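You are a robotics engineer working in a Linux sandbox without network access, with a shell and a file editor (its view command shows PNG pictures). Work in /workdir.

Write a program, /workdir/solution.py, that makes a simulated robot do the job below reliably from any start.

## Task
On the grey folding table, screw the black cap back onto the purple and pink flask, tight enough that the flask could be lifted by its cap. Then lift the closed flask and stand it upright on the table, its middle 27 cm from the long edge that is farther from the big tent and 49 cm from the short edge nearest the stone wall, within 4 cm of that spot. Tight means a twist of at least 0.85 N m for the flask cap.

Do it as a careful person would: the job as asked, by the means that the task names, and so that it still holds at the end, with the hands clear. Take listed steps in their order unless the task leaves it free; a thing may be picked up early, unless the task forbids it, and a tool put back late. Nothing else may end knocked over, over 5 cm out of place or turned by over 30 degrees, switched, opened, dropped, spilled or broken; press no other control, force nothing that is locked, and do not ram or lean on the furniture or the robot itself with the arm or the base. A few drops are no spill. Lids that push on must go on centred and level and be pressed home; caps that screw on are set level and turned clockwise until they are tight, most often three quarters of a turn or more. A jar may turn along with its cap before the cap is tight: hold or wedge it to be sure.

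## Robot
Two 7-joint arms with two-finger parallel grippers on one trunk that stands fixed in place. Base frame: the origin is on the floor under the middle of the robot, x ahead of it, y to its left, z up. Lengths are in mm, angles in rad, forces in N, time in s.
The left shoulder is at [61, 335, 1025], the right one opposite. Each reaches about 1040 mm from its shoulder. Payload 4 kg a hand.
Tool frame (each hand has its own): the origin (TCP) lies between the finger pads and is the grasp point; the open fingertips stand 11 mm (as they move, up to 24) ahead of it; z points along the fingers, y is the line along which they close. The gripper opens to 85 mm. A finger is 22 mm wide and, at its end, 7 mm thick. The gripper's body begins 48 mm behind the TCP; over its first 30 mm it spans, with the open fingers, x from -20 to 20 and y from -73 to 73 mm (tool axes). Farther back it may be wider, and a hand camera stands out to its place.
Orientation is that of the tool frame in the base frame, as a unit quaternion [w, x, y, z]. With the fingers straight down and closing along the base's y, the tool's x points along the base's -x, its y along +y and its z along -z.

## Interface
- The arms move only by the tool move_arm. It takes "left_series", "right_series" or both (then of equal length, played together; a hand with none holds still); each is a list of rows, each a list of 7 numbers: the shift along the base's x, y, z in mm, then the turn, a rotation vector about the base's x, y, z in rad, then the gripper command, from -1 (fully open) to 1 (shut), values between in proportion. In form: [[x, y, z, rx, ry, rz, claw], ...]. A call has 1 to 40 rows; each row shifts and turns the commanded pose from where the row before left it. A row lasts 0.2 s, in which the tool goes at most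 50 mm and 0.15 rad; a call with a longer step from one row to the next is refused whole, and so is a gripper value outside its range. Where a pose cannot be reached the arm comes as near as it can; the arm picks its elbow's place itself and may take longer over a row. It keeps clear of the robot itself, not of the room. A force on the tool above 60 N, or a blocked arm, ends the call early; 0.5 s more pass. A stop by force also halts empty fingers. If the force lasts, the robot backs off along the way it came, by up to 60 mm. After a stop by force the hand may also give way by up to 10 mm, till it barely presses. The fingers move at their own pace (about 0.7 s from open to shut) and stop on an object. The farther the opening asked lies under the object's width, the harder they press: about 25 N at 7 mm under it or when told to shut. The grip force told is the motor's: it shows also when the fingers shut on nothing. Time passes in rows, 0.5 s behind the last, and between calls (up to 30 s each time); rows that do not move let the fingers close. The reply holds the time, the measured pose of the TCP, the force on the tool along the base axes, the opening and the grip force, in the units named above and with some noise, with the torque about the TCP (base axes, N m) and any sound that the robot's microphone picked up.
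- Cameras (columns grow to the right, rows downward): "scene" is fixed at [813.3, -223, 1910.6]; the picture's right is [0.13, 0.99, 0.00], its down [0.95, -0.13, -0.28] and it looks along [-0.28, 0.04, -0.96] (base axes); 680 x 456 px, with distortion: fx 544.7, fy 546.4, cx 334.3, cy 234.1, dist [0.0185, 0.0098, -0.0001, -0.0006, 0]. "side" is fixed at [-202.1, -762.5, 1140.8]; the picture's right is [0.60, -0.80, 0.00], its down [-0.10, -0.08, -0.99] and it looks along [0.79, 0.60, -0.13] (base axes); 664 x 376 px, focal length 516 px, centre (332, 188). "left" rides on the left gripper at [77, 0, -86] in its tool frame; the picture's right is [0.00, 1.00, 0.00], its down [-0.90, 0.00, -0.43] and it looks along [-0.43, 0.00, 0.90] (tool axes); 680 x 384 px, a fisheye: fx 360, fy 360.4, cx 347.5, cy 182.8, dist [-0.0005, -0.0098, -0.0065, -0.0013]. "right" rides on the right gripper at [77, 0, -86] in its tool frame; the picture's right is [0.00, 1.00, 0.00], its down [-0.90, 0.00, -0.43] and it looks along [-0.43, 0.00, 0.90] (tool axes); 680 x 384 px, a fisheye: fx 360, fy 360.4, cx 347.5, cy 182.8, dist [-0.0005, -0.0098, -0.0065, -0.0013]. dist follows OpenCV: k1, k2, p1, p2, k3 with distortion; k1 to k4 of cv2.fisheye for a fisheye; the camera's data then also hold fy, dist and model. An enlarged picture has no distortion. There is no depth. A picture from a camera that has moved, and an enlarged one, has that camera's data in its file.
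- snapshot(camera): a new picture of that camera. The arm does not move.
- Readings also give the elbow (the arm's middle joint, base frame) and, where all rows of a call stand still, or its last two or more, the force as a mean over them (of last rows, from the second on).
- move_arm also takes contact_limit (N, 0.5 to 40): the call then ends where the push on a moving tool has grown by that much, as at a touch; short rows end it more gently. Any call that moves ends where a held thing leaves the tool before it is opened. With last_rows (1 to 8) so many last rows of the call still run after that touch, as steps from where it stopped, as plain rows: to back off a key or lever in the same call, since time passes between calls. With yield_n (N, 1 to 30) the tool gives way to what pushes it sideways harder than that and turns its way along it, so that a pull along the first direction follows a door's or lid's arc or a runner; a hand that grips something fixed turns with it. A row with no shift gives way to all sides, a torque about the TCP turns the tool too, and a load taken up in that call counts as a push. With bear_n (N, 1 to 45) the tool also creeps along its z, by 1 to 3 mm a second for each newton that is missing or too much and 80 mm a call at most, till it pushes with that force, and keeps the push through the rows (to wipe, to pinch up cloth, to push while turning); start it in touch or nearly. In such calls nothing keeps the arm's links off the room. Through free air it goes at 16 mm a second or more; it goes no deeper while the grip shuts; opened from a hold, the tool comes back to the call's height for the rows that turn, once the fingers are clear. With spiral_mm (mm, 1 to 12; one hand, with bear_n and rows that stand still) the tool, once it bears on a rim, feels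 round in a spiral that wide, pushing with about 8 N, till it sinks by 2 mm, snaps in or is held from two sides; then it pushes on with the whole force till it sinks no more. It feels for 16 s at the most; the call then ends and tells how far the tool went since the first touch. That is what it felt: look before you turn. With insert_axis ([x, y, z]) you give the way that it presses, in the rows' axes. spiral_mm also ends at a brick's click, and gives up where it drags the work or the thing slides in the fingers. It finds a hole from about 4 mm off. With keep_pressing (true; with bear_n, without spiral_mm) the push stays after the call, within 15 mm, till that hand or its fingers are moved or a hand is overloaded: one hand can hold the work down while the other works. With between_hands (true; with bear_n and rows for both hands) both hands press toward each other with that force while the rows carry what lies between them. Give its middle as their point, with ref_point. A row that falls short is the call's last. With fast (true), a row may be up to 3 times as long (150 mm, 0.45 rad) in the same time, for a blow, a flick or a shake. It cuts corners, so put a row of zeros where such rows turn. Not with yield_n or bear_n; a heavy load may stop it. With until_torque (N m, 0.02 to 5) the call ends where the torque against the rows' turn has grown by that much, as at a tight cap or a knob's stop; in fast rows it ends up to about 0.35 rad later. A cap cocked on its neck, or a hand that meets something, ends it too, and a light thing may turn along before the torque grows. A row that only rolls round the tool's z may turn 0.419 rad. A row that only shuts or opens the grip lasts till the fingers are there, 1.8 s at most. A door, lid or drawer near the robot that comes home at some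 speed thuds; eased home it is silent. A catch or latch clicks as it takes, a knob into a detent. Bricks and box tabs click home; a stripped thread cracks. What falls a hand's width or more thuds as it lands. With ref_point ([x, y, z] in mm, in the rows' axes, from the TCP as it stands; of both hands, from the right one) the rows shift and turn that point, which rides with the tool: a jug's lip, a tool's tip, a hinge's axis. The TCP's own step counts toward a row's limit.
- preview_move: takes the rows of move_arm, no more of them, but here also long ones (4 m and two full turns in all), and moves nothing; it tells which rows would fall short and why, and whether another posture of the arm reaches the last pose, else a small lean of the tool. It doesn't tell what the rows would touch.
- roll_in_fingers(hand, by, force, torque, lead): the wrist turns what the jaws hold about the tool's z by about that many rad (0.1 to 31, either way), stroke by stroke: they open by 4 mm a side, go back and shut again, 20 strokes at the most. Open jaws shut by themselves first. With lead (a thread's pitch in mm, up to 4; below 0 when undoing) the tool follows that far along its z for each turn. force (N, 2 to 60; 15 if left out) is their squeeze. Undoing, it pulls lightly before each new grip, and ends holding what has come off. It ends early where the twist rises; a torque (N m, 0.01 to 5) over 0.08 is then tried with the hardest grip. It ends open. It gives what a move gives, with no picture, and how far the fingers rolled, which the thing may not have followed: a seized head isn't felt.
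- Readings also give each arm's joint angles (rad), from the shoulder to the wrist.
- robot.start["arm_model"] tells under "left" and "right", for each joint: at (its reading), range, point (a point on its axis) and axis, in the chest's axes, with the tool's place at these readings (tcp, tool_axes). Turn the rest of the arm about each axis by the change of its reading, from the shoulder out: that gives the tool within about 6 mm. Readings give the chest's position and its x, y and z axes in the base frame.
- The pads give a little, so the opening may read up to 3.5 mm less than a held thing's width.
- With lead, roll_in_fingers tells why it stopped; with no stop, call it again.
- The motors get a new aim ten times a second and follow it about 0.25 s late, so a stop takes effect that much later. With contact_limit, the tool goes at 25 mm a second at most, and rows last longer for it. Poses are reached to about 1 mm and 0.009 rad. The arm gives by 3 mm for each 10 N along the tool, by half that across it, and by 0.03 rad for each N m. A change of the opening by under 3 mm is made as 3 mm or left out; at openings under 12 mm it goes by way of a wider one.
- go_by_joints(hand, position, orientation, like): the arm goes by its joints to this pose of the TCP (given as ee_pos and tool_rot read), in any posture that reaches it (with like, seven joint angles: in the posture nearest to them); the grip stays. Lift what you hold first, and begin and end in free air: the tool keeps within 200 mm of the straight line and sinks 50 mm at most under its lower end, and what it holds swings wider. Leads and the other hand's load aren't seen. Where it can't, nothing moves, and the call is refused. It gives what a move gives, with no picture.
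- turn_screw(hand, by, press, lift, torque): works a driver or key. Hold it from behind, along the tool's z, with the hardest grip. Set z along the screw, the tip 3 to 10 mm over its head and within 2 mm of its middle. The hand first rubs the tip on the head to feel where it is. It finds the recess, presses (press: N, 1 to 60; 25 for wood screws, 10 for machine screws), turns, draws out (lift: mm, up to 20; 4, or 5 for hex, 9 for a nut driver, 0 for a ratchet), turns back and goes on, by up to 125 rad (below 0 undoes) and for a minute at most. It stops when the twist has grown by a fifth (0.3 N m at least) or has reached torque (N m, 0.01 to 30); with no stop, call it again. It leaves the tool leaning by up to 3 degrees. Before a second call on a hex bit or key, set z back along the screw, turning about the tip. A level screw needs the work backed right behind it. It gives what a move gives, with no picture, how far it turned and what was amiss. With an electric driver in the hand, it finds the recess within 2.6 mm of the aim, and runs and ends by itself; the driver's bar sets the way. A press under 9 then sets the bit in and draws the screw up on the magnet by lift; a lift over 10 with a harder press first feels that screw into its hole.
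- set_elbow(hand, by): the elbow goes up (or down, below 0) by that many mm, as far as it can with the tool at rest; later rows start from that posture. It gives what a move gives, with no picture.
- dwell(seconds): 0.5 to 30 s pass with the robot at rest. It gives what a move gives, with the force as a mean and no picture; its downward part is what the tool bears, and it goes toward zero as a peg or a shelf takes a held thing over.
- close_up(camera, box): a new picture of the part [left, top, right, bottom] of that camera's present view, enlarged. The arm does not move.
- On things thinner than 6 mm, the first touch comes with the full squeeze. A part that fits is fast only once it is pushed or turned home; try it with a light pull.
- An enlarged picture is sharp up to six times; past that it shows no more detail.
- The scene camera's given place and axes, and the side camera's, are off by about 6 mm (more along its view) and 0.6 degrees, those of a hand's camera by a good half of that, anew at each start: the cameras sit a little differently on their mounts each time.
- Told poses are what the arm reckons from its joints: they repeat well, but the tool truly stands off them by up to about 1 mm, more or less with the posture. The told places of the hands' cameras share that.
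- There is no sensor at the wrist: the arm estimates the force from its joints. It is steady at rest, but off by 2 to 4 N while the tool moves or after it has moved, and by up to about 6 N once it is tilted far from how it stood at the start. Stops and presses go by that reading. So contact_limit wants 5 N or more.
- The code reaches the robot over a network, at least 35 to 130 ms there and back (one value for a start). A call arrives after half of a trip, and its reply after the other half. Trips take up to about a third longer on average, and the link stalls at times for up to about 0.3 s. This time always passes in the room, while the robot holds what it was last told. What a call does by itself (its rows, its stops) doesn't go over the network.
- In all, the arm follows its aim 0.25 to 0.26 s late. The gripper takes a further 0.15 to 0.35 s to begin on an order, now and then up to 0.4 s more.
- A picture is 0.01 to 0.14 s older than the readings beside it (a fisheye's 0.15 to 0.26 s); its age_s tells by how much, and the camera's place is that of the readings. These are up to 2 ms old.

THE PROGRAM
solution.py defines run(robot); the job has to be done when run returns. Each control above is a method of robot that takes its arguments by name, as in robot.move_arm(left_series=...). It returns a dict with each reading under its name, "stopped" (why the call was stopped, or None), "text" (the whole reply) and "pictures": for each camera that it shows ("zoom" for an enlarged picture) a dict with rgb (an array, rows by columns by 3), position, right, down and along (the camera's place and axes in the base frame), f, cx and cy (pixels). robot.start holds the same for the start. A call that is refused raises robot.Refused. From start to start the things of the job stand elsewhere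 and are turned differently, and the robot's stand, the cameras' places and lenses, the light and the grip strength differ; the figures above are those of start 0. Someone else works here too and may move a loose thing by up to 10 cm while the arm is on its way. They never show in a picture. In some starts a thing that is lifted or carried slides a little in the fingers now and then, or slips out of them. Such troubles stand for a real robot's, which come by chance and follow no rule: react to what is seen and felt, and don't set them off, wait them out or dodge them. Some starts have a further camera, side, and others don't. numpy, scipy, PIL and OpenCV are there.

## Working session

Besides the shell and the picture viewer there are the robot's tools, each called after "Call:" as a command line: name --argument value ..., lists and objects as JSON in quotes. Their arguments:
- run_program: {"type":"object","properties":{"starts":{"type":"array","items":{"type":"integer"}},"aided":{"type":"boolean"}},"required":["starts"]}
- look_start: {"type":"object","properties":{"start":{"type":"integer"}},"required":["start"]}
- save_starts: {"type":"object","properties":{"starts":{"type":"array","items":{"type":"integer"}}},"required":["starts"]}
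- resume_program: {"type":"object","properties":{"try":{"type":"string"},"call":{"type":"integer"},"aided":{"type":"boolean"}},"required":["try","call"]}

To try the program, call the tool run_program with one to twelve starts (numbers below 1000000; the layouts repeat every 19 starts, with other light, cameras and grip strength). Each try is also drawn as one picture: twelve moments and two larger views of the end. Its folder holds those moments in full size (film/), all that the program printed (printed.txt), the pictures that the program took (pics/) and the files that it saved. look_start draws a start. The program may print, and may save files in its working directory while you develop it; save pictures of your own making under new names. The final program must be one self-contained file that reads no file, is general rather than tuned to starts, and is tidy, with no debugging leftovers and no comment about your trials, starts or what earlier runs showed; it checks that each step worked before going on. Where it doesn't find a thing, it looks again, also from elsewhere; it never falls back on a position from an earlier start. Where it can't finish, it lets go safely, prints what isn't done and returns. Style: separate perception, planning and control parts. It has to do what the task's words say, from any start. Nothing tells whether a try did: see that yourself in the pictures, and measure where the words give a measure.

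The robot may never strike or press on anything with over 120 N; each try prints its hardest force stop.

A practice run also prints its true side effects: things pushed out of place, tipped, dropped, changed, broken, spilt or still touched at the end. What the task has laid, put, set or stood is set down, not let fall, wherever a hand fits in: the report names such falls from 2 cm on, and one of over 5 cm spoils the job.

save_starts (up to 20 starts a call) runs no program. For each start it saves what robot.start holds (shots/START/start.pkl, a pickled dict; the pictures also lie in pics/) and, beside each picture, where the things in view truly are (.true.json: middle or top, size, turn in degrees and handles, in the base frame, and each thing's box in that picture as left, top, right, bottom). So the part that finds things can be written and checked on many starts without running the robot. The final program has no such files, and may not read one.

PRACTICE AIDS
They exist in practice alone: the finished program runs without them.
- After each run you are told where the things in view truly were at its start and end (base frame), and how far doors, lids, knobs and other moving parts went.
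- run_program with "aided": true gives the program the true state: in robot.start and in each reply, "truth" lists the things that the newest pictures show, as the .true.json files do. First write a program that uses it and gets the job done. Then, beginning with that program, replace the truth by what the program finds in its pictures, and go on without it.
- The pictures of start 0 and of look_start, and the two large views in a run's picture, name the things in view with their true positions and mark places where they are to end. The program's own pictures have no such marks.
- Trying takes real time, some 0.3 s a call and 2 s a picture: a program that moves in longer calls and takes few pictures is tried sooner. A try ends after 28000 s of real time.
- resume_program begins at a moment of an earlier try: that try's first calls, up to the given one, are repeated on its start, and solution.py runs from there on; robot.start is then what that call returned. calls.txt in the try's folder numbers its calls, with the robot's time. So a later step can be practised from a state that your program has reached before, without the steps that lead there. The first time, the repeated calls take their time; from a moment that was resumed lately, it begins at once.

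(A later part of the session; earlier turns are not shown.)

Call:
run_program --starts '[1012,1013,1014,1015,1016,1017,1018,20417,53880,271828,606061,918273]'

```text
start 1012: the program ran to its end; ended at 251 s after 159 calls; force stops 0; side effects: none; picture: runs/027_start1012/film.png
truly, at the start (base frame, mm): drinking flask middle [734.0, -88.0, 828.0], turned 114.0 degrees; grey folding table top [877.0, 51.0, 720.0], turned 180.0 degrees
truly, at the end (base frame, mm): drinking flask middle [748.0, 250.0, 828.0], turned -4.0 degrees; grey folding table top [877.0, 51.0, 720.0], turned 180.0 degrees; flask cap middle [751.0, 241.0, 947.0], turned -69.0 degrees
Done: the cap is tight and the flask stands on its spot.

start 1013: the program ran to its end; ended at 365 s after 208 calls; force stops 0; side effects: none; picture: runs/027_start1013/film.png
truly, at the start (base frame, mm): drinking flask middle [545.0, -42.0, 828.0], turned -26.0 degrees; grey folding table top [877.0, 51.0, 720.0], turned 180.0 degrees
truly, at the end (base frame, mm): drinking flask middle [748.0, 250.0, 828.0], turned -51.0 degrees; grey folding table top [877.0, 51.0, 720.0], turned 180.0 degrees; flask cap middle [753.0, 257.0, 947.0], turned 55.0 degrees
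Setback: the left hand was stopped: stopped in row 12 (left hand): the held thing left the tool; the commanded pose is now the measured one.
Setback: the cap doesn't come off the neck.
Setback: the flask slid in the fingers as it was lifted.
Done: the cap is tight and the flask stands on its spot.

start 1014: the program ran to its end; ended at 626 s after 347 calls; force stops 0; side effects: none; picture: runs/027_start1014/film.png
truly, at the start (base frame, mm): drinking flask middle [572.0, 29.0, 828.0], turned -20.0 degrees; grey folding table top [877.0, 51.0, 720.0], turned 180.0 degrees
truly, at the end (base frame, mm): drinking flask middle [758.0, 258.0, 828.0], turned -52.0 degrees; grey folding table top [877.0, 51.0, 720.0], turned 180.0 degrees; flask cap middle [749.0, 254.0, 947.0], turned -160.0 degrees
Setback: the flask slid in the fingers before it was set down.
Setback: the cap slid in the fingers and may not be level.
Setback: the left hand was stopped: stopped in row 16 (left hand): the held thing left the tool; the commanded pose is now the measured one.
Setback: the cap isn't seen lying still.
Done: the cap is tight and the flask stands on its spot.

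start 1015: the program ran to its end; ended at 223 s after 127 calls; force stops 0; side effects: none; picture: runs/027_start1015/film.png
truly, at the start (base frame, mm): drinking flask middle [598.0, -114.0, 828.0], turned 95.0 degrees; grey folding table top [877.0, 1.0, 720.0], turned 180.0 degrees
truly, at the end (base frame, mm): drinking flask middle [745.0, 197.0, 828.0], turned 75.0 degrees; grey folding table top [877.0, 1.0, 720.0], turned 180.0 degrees; flask cap middle [753.0, 201.0, 947.0], turned 24.0 degrees
Done: the cap is tight and the flask stands on its spot.

start 1016: the program ran to its end; ended at 196 s after 112 calls; force stops 0; side effects: none; picture: runs/027_start1016/film.png
truly, at the start (base frame, mm): drinking flask middle [636.0, -73.0, 828.0], turned 124.0 degrees; grey folding table top [877.0, 51.0, 720.0], turned 180.0 degrees
truly, at the end (base frame, mm): drinking flask middle [746.0, 251.0, 828.0], turned 127.0 degrees; grey folding table top [877.0, 51.0, 720.0], turned 180.0 degrees; flask cap middle [753.0, 258.0, 947.0], turned 47.0 degrees
Done: the cap is tight and the flask stands on its spot.

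start 1017: the program ran to its end; ended at 372 s after 216 calls; force stops 0; side effects: none; picture: runs/027_start1017/film.png
truly, at the start (base frame, mm): drinking flask middle [667.0, -239.0, 828.0], turned -98.0 degrees; grey folding table top [877.0, -49.0, 720.0], turned -180.0 degrees
truly, at the end (base frame, mm): drinking flask middle [744.0, 149.0, 828.0], turned -154.0 degrees; grey folding table top [877.0, -49.0, 720.0], turned 180.0 degrees; flask cap middle [754.0, 147.0, 947.0], turned -10.0 degrees
Setback: the left hand was stopped: stopped in row 8 (left hand): the held thing left the tool; the commanded pose is now the measured one.
Setback: the cap slid in the fingers and may not be level.
Done: the cap is tight and the flask stands on its spot.

start 1018: the program ran to its end; ended at 242 s after 124 calls; force stops 0; side effects: none; picture: runs/027_start1018/film.png
truly, at the start (base frame, mm): drinking flask middle [845.0, -59.0, 828.0], turned -116.0 degrees; grey folding table top [877.0, 1.0, 720.0], turned 180.0 degrees
truly, at the end (base frame, mm): drinking flask middle [745.0, 201.0, 828.0], turned -130.0 degrees; grey folding table top [877.0, 1.0, 720.0], turned 180.0 degrees; flask cap middle [753.0, 206.0, 947.0], turned 32.0 degrees
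Setback: the left hand was stopped: stopped in row 14 (left hand): the held thing left the tool; the commanded pose is now the measured one.
Done: the cap is tight and the flask stands on its spot.

start 20417: the program ran to its end; ended at 269 s after 168 calls; force stops 0; side effects: none; picture: runs/027_start20417/film.png
truly, at the start (base frame, mm): drinking flask middle [845.0, -59.0, 828.0], turned -116.0 degrees; grey folding table top [877.0, 1.0, 720.0], turned 180.0 degrees
truly, at the end (base frame, mm): drinking flask middle [741.0, 199.0, 828.0], turned -167.0 degrees; grey folding table top [877.0, 1.0, 720.0], turned 180.0 degrees; flask cap middle [751.0, 198.0, 947.0], turned -4.0 degrees
Setback: the flask slid in the fingers before it was set down.
Setback: the flask slid in the fingers before it was set down.
Done: the cap is tight and the flask stands on its spot.

start 53880: the program ran to its end; ended at 241 s after 141 calls; force stops 0; side effects: none; picture: runs/027_start53880/film.png
truly, at the start (base frame, mm): drinking flask middle [678.0, -155.0, 828.0], turned 79.0 degrees; grey folding table top [877.0, 1.0, 720.0], turned 180.0 degrees
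truly, at the end (base frame, mm): drinking flask middle [748.0, 201.0, 828.0], turned 22.0 degrees; grey folding table top [877.0, 1.0, 720.0], turned 180.0 degrees; flask cap middle [757.0, 200.0, 947.0], turned -9.0 degrees
Done: the cap is tight and the flask stands on its spot.

start 271828: the program ran to its end; ended at 212 s after 117 calls; force stops 0; side effects: none; picture: runs/027_start271828/film.png
truly, at the start (base frame, mm): drinking flask middle [881.0, -87.0, 828.0], turned 112.0 degrees; grey folding table top [927.0, -49.0, 720.0], turned -180.0 degrees
truly, at the end (base frame, mm): drinking flask middle [796.0, 145.0, 828.0], turned 103.0 degrees; grey folding table top [927.0, -49.0, 720.0], turned 180.0 degrees; flask cap middle [803.0, 152.0, 947.0], turned 41.0 degrees
Done: the cap is tight and the flask stands on its spot.

start 606061: the program ran to its end; ended at 202 s after 115 calls; force stops 0; side effects: none; picture: runs/027_start606061/film.png
truly, at the start (base frame, mm): drinking flask middle [636.0, -115.0, 828.0], turned -2.0 degrees; grey folding table top [877.0, 1.0, 720.0], turned 180.0 degrees
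truly, at the end (base frame, mm): drinking flask middle [753.0, 203.0, 828.0], turned -2.0 degrees; grey folding table top [877.0, 1.0, 720.0], turned 180.0 degrees; flask cap middle [760.0, 210.0, 947.0], turned 44.0 degrees
Done: the cap is tight and the flask stands on its spot.

start 918273: the program ran to its end; ended at 432 s after 267 calls; force stops 0; side effects: none; picture: runs/027_start918273/film.png
truly, at the start (base frame, mm): drinking flask middle [603.0, -163.0, 828.0], turned -167.0 degrees; grey folding table top [877.0, -49.0, 720.0], turned -180.0 degrees
truly, at the end (base frame, mm): drinking flask middle [751.0, 151.0, 828.0], turned 135.0 degrees; grey folding table top [877.0, -49.0, 720.0], turned 180.0 degrees; flask cap middle [760.0, 149.0, 947.0], turned -12.0 degrees
Setback: the left hand was stopped: stopped in row 11 (left hand): the held thing left the tool; the commanded pose is now the measured one.
Setback: the left hand was stopped: stopped in row 6 (left hand): the held thing left the tool; the commanded pose is now the measured one.
Setback: the cap slid in the fingers and may not be level.
Done: the cap is tight and the flask stands on its spot.
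```

```bash
cd /workdir/runs; for r in 027_start1013 023_start1002 027_start1014 023_start1004; do echo $r; awk '{n=$4; sub("move_arm","M",n); sub("dwell","d",n); sub("snapshot","s",n); sub("close_up","c",n); sub("preview_move","p",n); sub("go_by_joints","J",n); printf "%s%s", (NR%10==1? " "$1":" : ""), n}' $r/calls.txt; echo; done; sed -n '108,150p' 027_start1013/calls.txt | awk '{printf "%s:%s:%s ", $1,$2,$4}'
```

```text
027_start1013
 1:JJdscscssc 11:cppMdcpMdc 21:MMMMMMJdss 31:ccpMdspMds 41:MMMMMMdsMM 51:MdcMdcMdcM 61:MMdcMMMMdc 71:MMMMMdMMdM 81:dMdMdMMdMd 91:MdMdMMMMMM 101:MMdMMMMMJM 111:MJMdssMpMd 121:spMdsMMMdc 131:MMMMdMMdMd 141:MdMdMdMdMd 151:MdMdMMJMMJ 161:MdssMpMdsp 171:MdsMMMMMMM 181:MJMdssMpMd 191:spMdsMMMMM 201:MMMJMdss
023_start1002
 1:JJdscscssc 11:cppMdsMdcp 21:MdcMMMMMMM 31:JdssccpMds 41:pMdsMMMMMM 51:dsMMMdcMdc 61:MdcMMMdcMM 71:MJMMJdsscc 81:ppMdsMdcpM 91:dcMMMMMMMM 101:JdssccpMds 111:pMdsMMMdcM 121:dcMdcMMMdc 131:MMMdcMMMMM 141:dcMMMMMdMM 151:dMdMdMdMMd 161:MdMdMdMMdM 171:dMdMdMMMMM 181:MMMdMMdMdM 191:dMMMMMdMdM 201:dMdMdMdMdM 211:dMdMdMdMMJ 221:MMJdsspMds 231:pMdsMMMMMM 241:MMJdss
027_start1014
 1:JJdscscssc 11:cppMdcpMdc 21:MMMMMMMJds 31:sccpMdspMd 41:sMMMMMMMJd 51:ssccpMdspM 61:dsMMMdcMdc 71:MdcMMMdcMM 81:MMdcMMMMMM 91:MJMMJMdssc 101:cMMdssccMp 111:MdspMdsMMM 121:dcMdcMdcMM 131:MdcMMMJMMJ 141:MdssccppMd 151:sMdcpMdsMd 161:cpMdsMdcpM 171:dcpMdcMJMM 181:dssccpMpMd 191:sMdcpMdcpM 201:dcMMMMMMMM 211:JMMdssccpM 221:pMdsMdcpMd 231:cMMMMMMMMJ 241:MMdssccMpM 251:dspMdsMMMd 261:cMdcMdcMMM 271:dcMMMdcMMM 281:MMMdMMdMdM 291:dMdMdMdMdM 301:dMdMdMdMdM 311:dMMMJMMJMM 321:dssMpMdspM 331:dsMMMMMMMM 341:MJMMdss
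023_start1004
 1:JJdscscssc 11:cppMdsMdcp 21:MdcMMMMMMM 31:JdssccpMds 41:pMdsMMMMMM 51:dsMMMdcMdc 61:MdcMMMdcMM 71:MMdcMMMMMd 81:MMdMdMdMdM 91:dMdMdMdMdM 101:dMdMMMMMdM 111:dMdMdMdMdM 121:dMdMdMdMdM 131:dMdMdMdMdM 141:dMdMdMdMMJ 151:MMJdsspMds 161:pMdsMMMdcM 171:MMMdMMdMdM 181:dMdMdMdMdM 191:dMMJMMJdss 201:pMdspMdsMM 211:MMMMMMJdss
108:201.1:move_arm 109:202.3:go_by_joints 110:204.8:move_arm 111:210.2:move_arm 112:212.8:go_by_joints 113:215.5:move_arm 114:216.6:dwell 115:216.6:snapshot 116:216.7:snapshot 117:219.3:move_arm 118:219.4:preview_move 119:223.6:move_arm 120:224.6:dwell 121:224.7:snapshot 122:224.8:preview_move 123:226.6:move_arm 124:227.6:dwell 125:227.7:snapshot 126:229.9:move_arm 127:231.8:move_arm 128:236.6:move_arm 129:237.7:dwell 130:237.7:close_up 131:243.4:move_arm 132:246.8:move_arm 133:248.3:move_arm 134:250.4:move_arm 135:251.4:dwell 136:254.8:move_arm 137:255.5:move_arm 138:256.6:dwell 139:257.3:move_arm 140:258.4:dwell 141:259.1:move_arm 142:260.2:dwell 143:261.0:move_arm 144:262.0:dwell 145:262.8:move_arm 146:263.8:dwell 147:264.6:move_arm 148:265.6:dwell 149:266.4:move_arm 150:267.5:dwell 
```

View /workdir/runs/027_start1013/film.png

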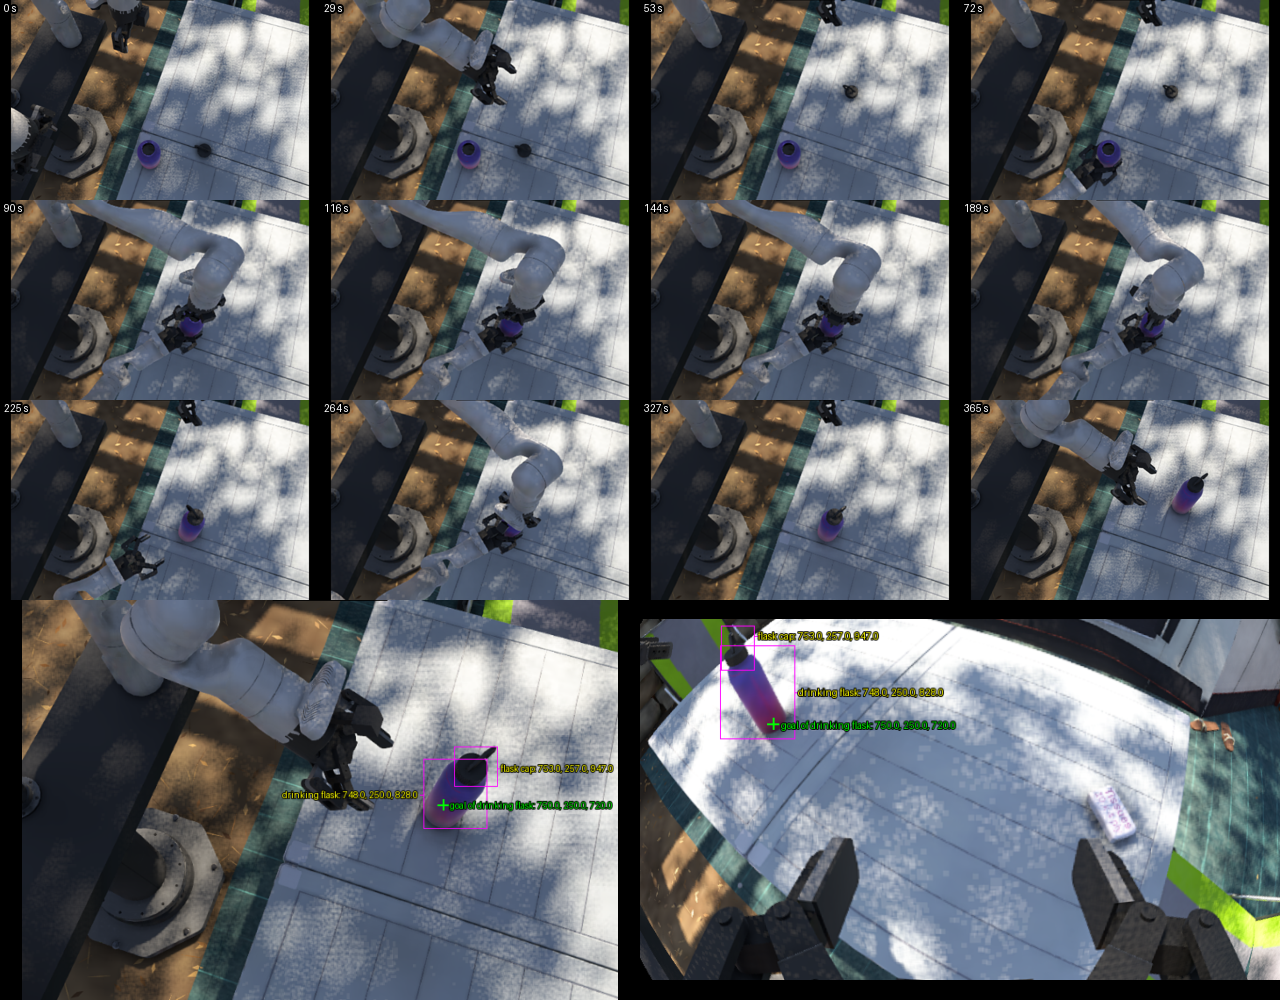

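```bash
cd /workdir; cmp solution.py dev/solution_run023.py && echo same; wc -l solution.py; ls; ls dev; ls -d */*1013* 2>/dev/null
```

```text
same
1440 solution.py
dev
pics
runs
shots
solution.py
start0
build.sh
cam.py
ctl.py
ctl2.py
debug_tail.py
drop_tail.py
e20.py
e21.py
e22.py
e23.py
e24.py
e25.py
ed.py
exp1.py
exp2.py
exp3.py
exp4.py
exp5.py
exp6.py
kin.py
left_a.png
lib.py
m.png
model.py
mont.py
mv.py
o.png
r16_0.0.pkl
r16_1.5.pkl
right_a.png
scene_a.png
scene_b.png
sheet.py
side_a.png
sl.py
solution_run014.py
solution_run023.py
src
summ.py
t1.py
t10.py
t11.py
t12.py
t13.py
t14.py
t15.py
t16.py
t17.py
t2.py
t3.py
t4.py
t5.py
t6.py
t7.py
t8.py
t9.py
tw.py
tw2.py
x1.py
runs/027_start1013
```

```bash
cd /workdir; sed -n 1,520p solution.py
```

```text
"""Screw the black cap onto the flask, then stand the flask on its spot on the table.

The right hand holds and carries the flask from the side; the left hand fetches the
cap and turns it from above. Lengths are in mm and angles in rad, in the base frame.
"""
from copy import copy
from dataclasses import dataclass, replace
from itertools import islice, product

import cv2
import numpy as np
from scipy.ndimage import map_coordinates
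from scipy.optimize import least_squares, minimize
from scipy.spatial.transform import Rotation

# The task
FROM_LONG_EDGE = 270
FROM_SHORT_EDGE = 490
SPOT_TOLERANCE = 40
TIGHT_TWIST = 0.85

# Sizes of the things. Profiles are lists of (radius, height).
TABLE_HEIGHT = 720.0
TABLE_SIZE = np.array([800.0, 1376.0])
FLASK_PROFILE = [(33, 0), (37.3, 15), (37.3, 65), (37.3, 115), (37.3, 165), (33.2, 185),
                 (20.9, 196), (20.9, 217)]
FLASK_RADIUS = 37.3
FLASK_HEIGHT = 217.0
MOUTH_RADIUS = 18.3
CAP_RADIUS = 25.0
CAP_HEIGHT = 21.0
CAP_LOOP = [(-14.5, 19), (20.3, 49), (34.7, 47), (39.3, 39.8), (23.8, 17.3)]
CAP_SINKS = 14.0
THREAD_PITCH = 4.0

# Where a hand's camera looks, in tool axes
CAMERA_AIM = np.array([-0.43, 0.0, 0.903])


# ======================================================================================
# Geometry
# ======================================================================================

UP = np.array([0.0, 0.0, 1.0])


def wrap(angle):
    return (angle + np.pi) % (2 * np.pi) - np.pi


def heading(azimuth):
    return np.array([np.cos(azimuth), np.sin(azimuth), 0.0])


def bearing(vector):
    return np.arctan2(vector[1], vector[0])


def gap(a, b):
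    """Level distance between two points."""
    return float(np.hypot(a[0] - b[0], a[1] - b[1]))


def turn(axis, angle):
    """Matrix of a turn about a unit axis."""
    x, y, z = axis
    cross = np.array([[0, -z, y], [z, 0, -x], [-y, x, 0]])
    return np.eye(3) + np.sin(angle) * cross + (1 - np.cos(angle)) * cross @ cross


def ring(radius, height, count=36):
    angles = np.linspace(0, 2 * np.pi, count, endpoint=False)
    return np.column_stack([radius * np.cos(angles), radius * np.sin(angles),
                            np.full(count, float(height))])


def tool_axes(azimuth, lean):
    """Jaws level, fingers leaning from straight down toward the azimuth, camera on top."""
    z = np.sin(lean) * heading(azimuth) - np.cos(lean) * UP
    x = np.cos(lean) * heading(azimuth) + np.sin(lean) * UP
    return np.column_stack([x, np.cross(z, x), z])


def pose_at(point, azimuth, lean):
    """A hand pose is the array [x, y, z, azimuth, lean]."""
    return np.r_[point, azimuth, lean]


def raised(pose, height):
    return pose + [0, 0, height, 0, 0]


def backed(pose, distance):
    """The pose drawn back along the fingers."""
    return pose_at(pose[:3] - distance * tool_axes(*pose[3:])[:, 2], *pose[3:])


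# ======================================================================================
# Perception
# ======================================================================================

class View:
    """One picture with its camera model."""

    def __init__(self, picture):
        self.rgb = picture["rgb"]
        self.position = np.array(picture["position"], float)
        self.axes = np.array([picture[k] for k in ("right", "down", "along")], float)
        self.focal = np.array([picture["f"], picture.get("fy", picture["f"])], float)
        self.centre = np.array([picture["cx"], picture["cy"]], float)
        self.fisheye = picture.get("model") == "fisheye"
        self.dist = np.array(picture.get("dist", np.zeros(5)), float)
        self.value = cv2.GaussianBlur(self.rgb.max(axis=2).astype(np.float32), (0, 0), 0.8)
        self.size = np.array(self.value.shape[::-1])
        self.hidden = np.zeros(self.value.shape, bool)

    def project(self, points):
        x, y, z = np.moveaxis((points - self.position) @ self.axes.T, -1, 0)
        across = np.hypot(x, y) + 1e-9
        if self.fisheye:
            radius, terms = np.minimum(np.arctan2(across, z), 1.4), self.dist
        else:
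            radius, terms = across / np.maximum(z, 0.3 * across), self.dist[[0, 1, 4]]
        radius = radius * np.polyval([*terms[::-1], 1.0], radius ** 2)
        return np.stack([x, y], -1) * (radius / across)[..., None] * self.focal + self.centre

    def on_level(self, pixel, height):
        """Where the ray through a pixel meets a level plane; None if it doesn't."""
        point = ((np.asarray(pixel, float) - self.centre) / self.focal).reshape(1, 1, 2)
        undistort = cv2.fisheye.undistortPoints if self.fisheye else cv2.undistortPoints
        ray = np.r_[undistort(point, np.eye(3), self.dist).ravel(), 1.0] @ self.axes
        reach = (height - self.position[2]) / (ray[2] or 1e-9)
        return self.position + reach * ray if reach > 0 else None

    def scale_at(self, point):
        """Pixels to the millimetre at a point."""
        return self.focal[0] / np.linalg.norm(point - self.position)

    def sample(self, pixels, image=None):
        image = self.value if image is None else image
        return map_coordinates(image, [pixels[..., 1], pixels[..., 0]], order=1, mode="nearest")

    def pick(self, pixels, image):
        """Like sample, but from the nearest pixel."""
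        index = np.clip(np.rint(pixels).astype(int), 0, self.size - 1)
        return image[index[..., 1], index[..., 0]]

    def shows(self, pixels, margin=3):
        inside = np.all((pixels >= margin) & (pixels < self.size - margin), axis=-1)
        return inside & ~self.pick(pixels, self.hidden)

    def edges(self, blur):
        """For each pixel a vector toward the brighter side, near unit length on sharp edges.

        Blue counts as bright, which sets black things off from their sky-lit shadows.
        """
        blueness = cv2.GaussianBlur(self.rgb[..., 2].astype(np.float32) - self.rgb[..., 0],
                                    (0, 0), 1.2)
        brightness = self.value + 2.5 * np.maximum(blueness, 0)
        smooth = cv2.GaussianBlur(np.log(brightness + 10), (0, 0), blur)
        slope = np.stack(np.gradient(smooth)[::-1], -1) * (blur + 0.8)
        slope[self.hidden] = 0
        return slope / (np.linalg.norm(slope, axis=-1, keepdims=True) + 0.1)

    def hulls(self, parts):
        """Outlines in the picture of the convex parts of a thing."""
        return [cv2.convexHull(self.project(part).astype(np.float32))[:, 0] for part in parts]

    def silhouette(self, parts):
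        mask = np.zeros(self.value.shape, np.uint8)
        for hull in self.hulls(parts):
            cv2.fillConvexPoly(mask, np.round(hull).astype(np.int32), 1)
        return mask > 0

    def outline(self, parts, spacing):
        """Evenly spaced pixels on a thing's outline, and the outward normals there."""
        hulls = self.hulls(parts)
        pixels, normals = [], []
        for hull in hulls:
            sides = np.roll(hull, -1, axis=0) - hull
            lengths = np.linalg.norm(sides, axis=1) + 1e-9
            ends = np.cumsum(lengths)
            steps = np.arange(0, ends[-1] - 1e-3, spacing)
            side = np.searchsorted(ends, steps)
            along = sides[side] / lengths[side, None]
            pixels.append(hull[side] + along * (steps - (ends - lengths)[side])[:, None])
            normals.append(along[:, ::-1] * [1, -1])
        pixels, normals = np.vstack(pixels), np.vstack(normals)
        outer = outside_distance(hulls, pixels) > -0.05
        return pixels[outer], normals[outer]


def outside_distance(hulls, pixels):
    """Signed distances of pixels from the outline of some convex polygons, positive outside."""
    distance = np.full(len(pixels), np.inf)
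    for hull in hulls:
        sides = np.roll(hull, -1, axis=0) - hull
        normals = sides[:, ::-1] * [1, -1] / (np.linalg.norm(sides, axis=1)[:, None] + 1e-9)
        distance = np.minimum(distance, (pixels @ normals.T - np.sum(hull * normals, 1)).max(1))
    return distance


def blobs(mask, least_area):
    """The connected parts of a mask, largest first, as (mask, area, middle pixel)."""
    count, labels, stats, middles = cv2.connectedComponentsWithStats(mask.astype(np.uint8))
    areas = stats[:, cv2.CC_STAT_AREA]
    order = sorted(range(1, count), key=lambda k: -areas[k])
    return [(labels == k, areas[k], middles[k]) for k in order if areas[k] >= least_area]


def border_pixels(view, mask, most=240):
    """Points on the outer border of a mask, where the view shows it."""
    fine = cv2.resize(mask.astype(np.uint8) * 255, None, fx=2, fy=2) > 127
    contours, _ = cv2.findContours(fine.astype(np.uint8), cv2.RETR_EXTERNAL,
                                   cv2.CHAIN_APPROX_NONE)
    pixels = np.vstack(contours)[:, 0] / 2.0 - 0.25
    pixels = pixels[view.shows(pixels)]
    return pixels[::len(pixels) // most + 1]


def square_of_shifts(reach, count):
    offsets = np.linspace(-reach, reach, count)
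    return np.stack(np.meshgrid(offsets, offsets), -1).reshape(-1, 1, 2)


def fit(residuals, start, loss="cauchy", scale=1.5):
    """Robust least squares over parameters that are all about millimetres."""
    def slopes(x):
        base = residuals(x)
        return np.column_stack([(residuals(x + 0.1 * e) - base) / 0.1 for e in np.eye(len(x))])

    return least_squares(residuals, start, slopes, loss=loss, f_scale=scale, max_nfev=20,
                         xtol=1e-4, ftol=1e-3)


def edge_shift(view, outline, side, reach):
    """Shift that lays an outline on the edge of a dark thing, and the edge's contrast."""
    along = np.gradient(outline, axis=0)
    outward = side * along[:, ::-1] * [-1, 1] / np.linalg.norm(along, axis=1)[:, None]
    step = max(1.2, reach / 15) * outward
    shifts = square_of_shifts(reach, 41)
    outside, inside = view.sample(outline + shifts + step), view.sample(outline + shifts - step)
    contrast = np.tanh(2 * (outside - inside) / np.percentile(view.value, 60)).mean(axis=1)
    return shifts[np.argmax(contrast), 0], contrast.max()


# ---- The hand cameras' mounts ---------------------------------------------------------

def pad_outline(side, opening):
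    """Points along the outline of an open finger pad, as the hand's camera sees it."""
    corners = np.array([(11, 6.5, -8), (11, 6.5, 8), (9.5, 6.5, 10.2), (9.5, 0, 10.2), (7, 0, 11),
                        (-7, 0, 11), (-9.8, 0, 9.8), (-11, 0, 7), (-11, 0, -22)])
    corners = (corners + [0, opening / 2, 0]) * [1, side, 1]
    length = np.r_[0, np.cumsum(np.linalg.norm(np.diff(corners, axis=0), axis=1))]
    steps = np.arange(0, length[-1], 1.0)
    return np.column_stack([np.interp(steps, length, column) for column in corners.T])


def remounted(view, axes, mount):
    """A hand camera's view, with the shift (tool axes) and roll of its mount put in."""
    moved = copy(view)
    moved.position = view.position + axes @ mount[:3]
    moved.axes = view.axes @ turn(axes @ CAMERA_AIM, mount[3]).T
    return moved


def measure_mount(view, tcp, axes, opening):
    """How far a hand's camera sits from its told place; None if the pads don't stand out."""
    pads = np.array([tcp + pad_outline(side, opening) @ axes.T for side in (-1, 1)])

    def outlines(mount):
        return remounted(view, axes, mount).project(pads)

    mount = np.zeros(4)
    for reach in (45, 12, 4):
        seen = outlines(mount)
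        found = [edge_shift(view, line, side, reach) for line, side in zip(seen, (-1, 1))]
        aim = seen.mean(axis=1) + [shift for shift, _ in found]
        mount = least_squares(lambda m: np.ravel(outlines(m).mean(axis=1) - aim), mount,
                              x_scale=[1, 1, 1, 0.01]).x
    sound = min(contrast for _, contrast in found) > 0.25 and abs(mount[3]) < 0.03
    return mount if sound else None


def hand_view(picture, tcp, axes, opening, mount):
    """The view of a hand's camera, with its mount put right and its own fingers marked."""
    view = remounted(View(picture), axes, mount)
    inner = opening / 2
    sections = [(12, inner - 1, inner + 8, 12), (12, inner - 1, inner + 16, -20),
                (18, inner - 6, inner + 26, -40), (20, inner - 10, 75, -60)]
    finger = np.array([(sign * x, y, z) for x, *ys, z in sections for y in ys for sign in (-1, 1)])
    view.hidden = view.silhouette([tcp + (finger * [1, side, 1]) @ axes.T for side in (-1, 1)])
    return view


# ---- The table ------------------------------------------------------------------------

@dataclass
class Table:
    """The tent stands beyond the table as the robot sees it, the stone wall to its left."""
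    corner: np.ndarray
    yaw: float

    def point(self, from_near_edge, from_left_edge):
        return (self.corner + from_near_edge * heading(self.yaw)
                + from_left_edge * heading(self.yaw - np.pi / 2))

    def margin(self, points):
        """How far points lie inside the edges of the top."""
        inside = (points - self.corner) @ np.column_stack([heading(self.yaw),
                                                           heading(self.yaw - np.pi / 2)])
        return np.minimum(inside, TABLE_SIZE - inside).min(axis=-1)


def table_grid(step):
    """Points at the height of the table top, all over the space before the robot."""
    x, y = np.meshgrid(np.arange(200, 1600, step), np.arange(-1100, 1100, step), indexing="ij")
    return np.stack([x, y, np.full(x.shape, TABLE_HEIGHT)], -1)


def find_table(views):
    """Fits the top's rectangle to the steps in brightness round it; None if they are weak."""
    step = 4.0
    grid = table_grid(step)
    rises = np.zeros(grid.shape)
    for view in views:
        pixels = view.project(grid)
        grey = view.sample(pixels, np.log(cv2.medianBlur(view.rgb.min(axis=2), 5) + 15.0))
        slope = np.stack(np.gradient(cv2.GaussianBlur(grey, (0, 0), 1.0)), -1)
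        slope /= np.linalg.norm(slope, axis=-1, keepdims=True) + 0.1
        rises[..., :2] += slope * view.shows(pixels)[..., None]
    points, rises = grid.reshape(-1, 3), rises.reshape(-1, 3)

    def opposite_edges(azimuth, width):
        inward = heading(azimuth)
        offsets = points @ inward / step
        first = np.floor(offsets.min())
        profile = np.bincount(np.round(offsets - first).astype(int), rises @ inward) * step
        profile = np.convolve(profile, [0.25, 0.5, 0.25], "same")
        apart = round(width / step)
        score = profile[:-apart] - profile[apart:]
        best = np.argmax(score)
        return score[best], profile[best], (first + best) * step * inward

    yaw = max(np.arange(-0.4, 0.4, 0.01), key=lambda a: opposite_edges(a, TABLE_SIZE[0])[0])
    _, near_strength, near = opposite_edges(yaw, TABLE_SIZE[0])
    _, left_strength, left = opposite_edges(yaw - np.pi / 2, TABLE_SIZE[1])
    if min(near_strength, left_strength) < 250:
        return None
    return Table(near + left + TABLE_HEIGHT * UP, yaw)


# ---- The flask ------------------------------------------------------------------------

FLASK_PARTS = [np.vstack([ring(*low), ring(*high)])
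               for low, high in zip(FLASK_PROFILE, FLASK_PROFILE[1:])]


def purple_mask(view):
    red, green, blue = np.moveaxis(cv2.GaussianBlur(view.rgb.astype(np.float32), (0, 0), 1), -1, 0)
    both = (red + blue) / 2
    mask = (both - green) / (both + 10) > 0.2
    return cv2.morphologyEx(mask.astype(np.uint8), cv2.MORPH_OPEN, np.ones((3, 3))) > 0


def find_flask(view, expected=None):
    """The middle of the foot of the flask, if the view shows it standing on the table."""
    found = blobs(purple_mask(view), 300)
    if not found:
        return None
    mask = np.any([blob for blob, area, _ in found if area > 0.1 * found[0][1]], axis=0)
    pixels = border_pixels(view, mask)
    behind_blob = view.on_level(found[0][2], TABLE_HEIGHT + FLASK_HEIGHT / 2)
    guesses = [guess[:2] for guess in (behind_blob, expected) if guess is not None]
    if len(pixels) < 60 or not guesses:
        return None

    def parts(place):
        return [part + np.r_[place, TABLE_HEIGHT] for part in FLASK_PARTS]

    def residuals(place):
        error = outside_distance(view.hulls(parts(place)), pixels)
        return np.where(error > 0, error, 0.5 * error)

    rough = min((fit(residuals, guess, scale=8) for guess in guesses), key=lambda f: f.cost)
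    place = fit(residuals, rough.x, scale=1).x
    foot = np.r_[place, TABLE_HEIGHT]
    shape, mask = view.silhouette(parts(place)) & ~view.hidden, mask & ~view.hidden
    shared = np.sum(shape & mask)
    sound = shared > 0.9 * mask.sum() and shared > 0.6 * shape.sum()
    return foot if sound else None


def without_flask(view, foot):
    """The view with the flask marked as hiding what lies behind it."""
    marked = copy(view)
    marked.hidden = view.hidden | view.silhouette([foot + part * [1.12, 1.12, 1.02]
                                                   for part in FLASK_PARTS])
    return marked


def wears_cap(view, foot):
    """Whether the neck of the flask is covered, in a view that shows it."""
    radius = FLASK_PROFILE[-1][0]
    neck = view.silhouette([foot + np.vstack([ring(radius, FLASK_HEIGHT - 10),
                                              ring(radius, FLASK_HEIGHT)])])
    return np.mean(purple_mask(view)[neck]) < 0.15


def sight_flask(views):
    """The flask's foot and whether it wears the cap; None if no view shows both."""
    for view in views:
        foot = find_flask(view)
        if foot is not None and view.shows(view.project(foot + FLASK_HEIGHT * UP), 15):
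            return foot, wears_cap(view, foot)
    return None


def find_mouth(view, foot):
    """The middle of the open mouth, seen from close above; None if it doesn't show."""
    middle = foot + FLASK_HEIGHT * UP
    purple = purple_mask(view)
    radii = np.arange(8, 32, 0.1)
    for _ in range(3):
        spokes = view.project(middle + ring(1, 0, 72)[:, None] * radii[:, None])
        on_rim = view.sample(spokes, purple.astype(np.float32)) > 0.5
        met = on_rim.any(axis=1) & ~on_rim[:, 0]
        if met.sum() < 36:
            return None
        edge = middle + (ring(1, 0, 72) * radii[on_rim.argmax(axis=1)][:, None])[met]
        circle = fit(lambda c: np.linalg.norm(edge[:, :2] - c[:2], axis=1) - c[2],
                     np.r_[middle[:2], MOUTH_RADIUS], scale=0.3)
        middle = np.r_[circle.x[:2], middle[2]]
    sound = abs(circle.x[2] - MOUTH_RADIUS) < 1.5 and np.sum(np.abs(circle.fun) < 0.7) > 36
    return middle if sound else None


# ---- The cap --------------------------------------------------------------------------

def cap_parts():
    """Convex parts of the cap: z along its axis from the open side, x toward its loop."""
    knot = np.vstack([ring(2.6, -3.3, 8), ring(2.6, 3.3, 8)])[:, [0, 2, 1]]
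    bars = [np.vstack([knot + [a[0], 0, a[1]], knot + [b[0], 0, b[1]]])
            for a, b in zip(CAP_LOOP, CAP_LOOP[1:])]
    return [np.vstack([ring(CAP_RADIUS, 0), ring(CAP_RADIUS, CAP_HEIGHT)]), *bars]


CAP_PARTS = [part - CAP_HEIGHT / 2 * UP for part in cap_parts()]

# The (tilt, roll) in which the cap can rest
UPRIGHT = (0.0, 0.0)
TOPPLED = [(1.57, 0.99), (1.57, -0.99), (2.11, 1.48), (2.11, -1.48), (2.52, np.pi)]

# Support of its outline that shows the cap by itself, or where it is already expected
CLEAR_SUPPORT = 0.54
FAINT_SUPPORT = 0.3


@dataclass
class Cap:
    """Upright, the yaw is where the loop points; toppled, it is where the top points."""
    middle: np.ndarray
    yaw: float
    tilt: float = 0.0
    roll: float = 0.0
    support: float = 0.0

    def parts(self):
        axes = turn(UP, self.yaw) @ turn((0, 1, 0), self.tilt) @ turn(UP, self.roll)
        return [self.middle + part @ axes.T for part in CAP_PARTS]

    def lies_like(self, other):
        return (self.tilt == other.tilt and gap(self.middle, other.middle) < 12
                and abs(wrap(self.yaw - other.yaw)) < 0.25)


def resting_cap(place, yaw, rest=UPRIGHT, level=TABLE_HEIGHT):
    """The cap as it rests on a level surface."""
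    lowest = np.vstack(Cap(np.zeros(3), 0.0, *rest).parts())[:, 2].min()
    return Cap(np.r_[place[:2], level - lowest], yaw, *rest)


def dark_spots(view, table):
    """Places on the table that are dark with bright all round them, best first."""
    step = 4.0
    grid = table_grid(step) + 15 * UP
    pixels = view.project(grid)
    disc = cv2.getStructuringElement(cv2.MORPH_ELLIPSE, (7, 7)).astype(np.float32)
    inner = cv2.filter2D(view.sample(pixels), -1, disc / disc.sum())
    grey = view.sample(pixels, cv2.blur(view.rgb.min(axis=2).astype(np.float32), (3, 3)))
    around = [np.roll(grey, np.round(shift[:2] / step).astype(int), (0, 1))
              for shift in ring(46, 0, 16)]
    score = (np.sort(around, axis=0)[5] + 10) / (inner + 10)
    score *= view.shows(pixels, 8) & (table.margin(grid) > 20)
    score = cv2.GaussianBlur(score, (0, 0), 1.0)
    peaks = np.argwhere((score == cv2.dilate(score, np.ones((15, 15)))) & (score > 1.3))
    return [grid[tuple(peak)] for peak in sorted(peaks, key=lambda p: -score[tuple(p)])]


def match_outline(view, edges, cap):
    """Best shift of a cap's outline onto the edges, and the length of outline that it gains."""
    scale = view.scale_at(cap.middle)
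    pixels, normals = view.outline(cap.parts(), 3 * scale)
    shifts = square_of_shifts(24 * scale, 33)
    support = np.einsum("spk,pk->sp", view.pick(pixels + shifts, edges), normals)
    gain = np.sum(support - 0.3, axis=1)
    return shifts[np.argmax(gain), 0], gain.max()


def polish_cap(view, cap):
    """Lays a cap closely on the edges, and notes how well they support its outline."""
    scale = view.scale_at(cap.middle)
    edges = view.edges(0.6 * scale)

    def moved(x):
        return replace(cap, middle=cap.middle + [x[0], x[1], 0], yaw=cap.yaw + x[2] / 30)

    def support(x):
        pixels, normals = view.outline(moved(x).parts(), scale)
        slope = np.column_stack([view.sample(pixels, edges[..., k]) for k in (0, 1)])
```

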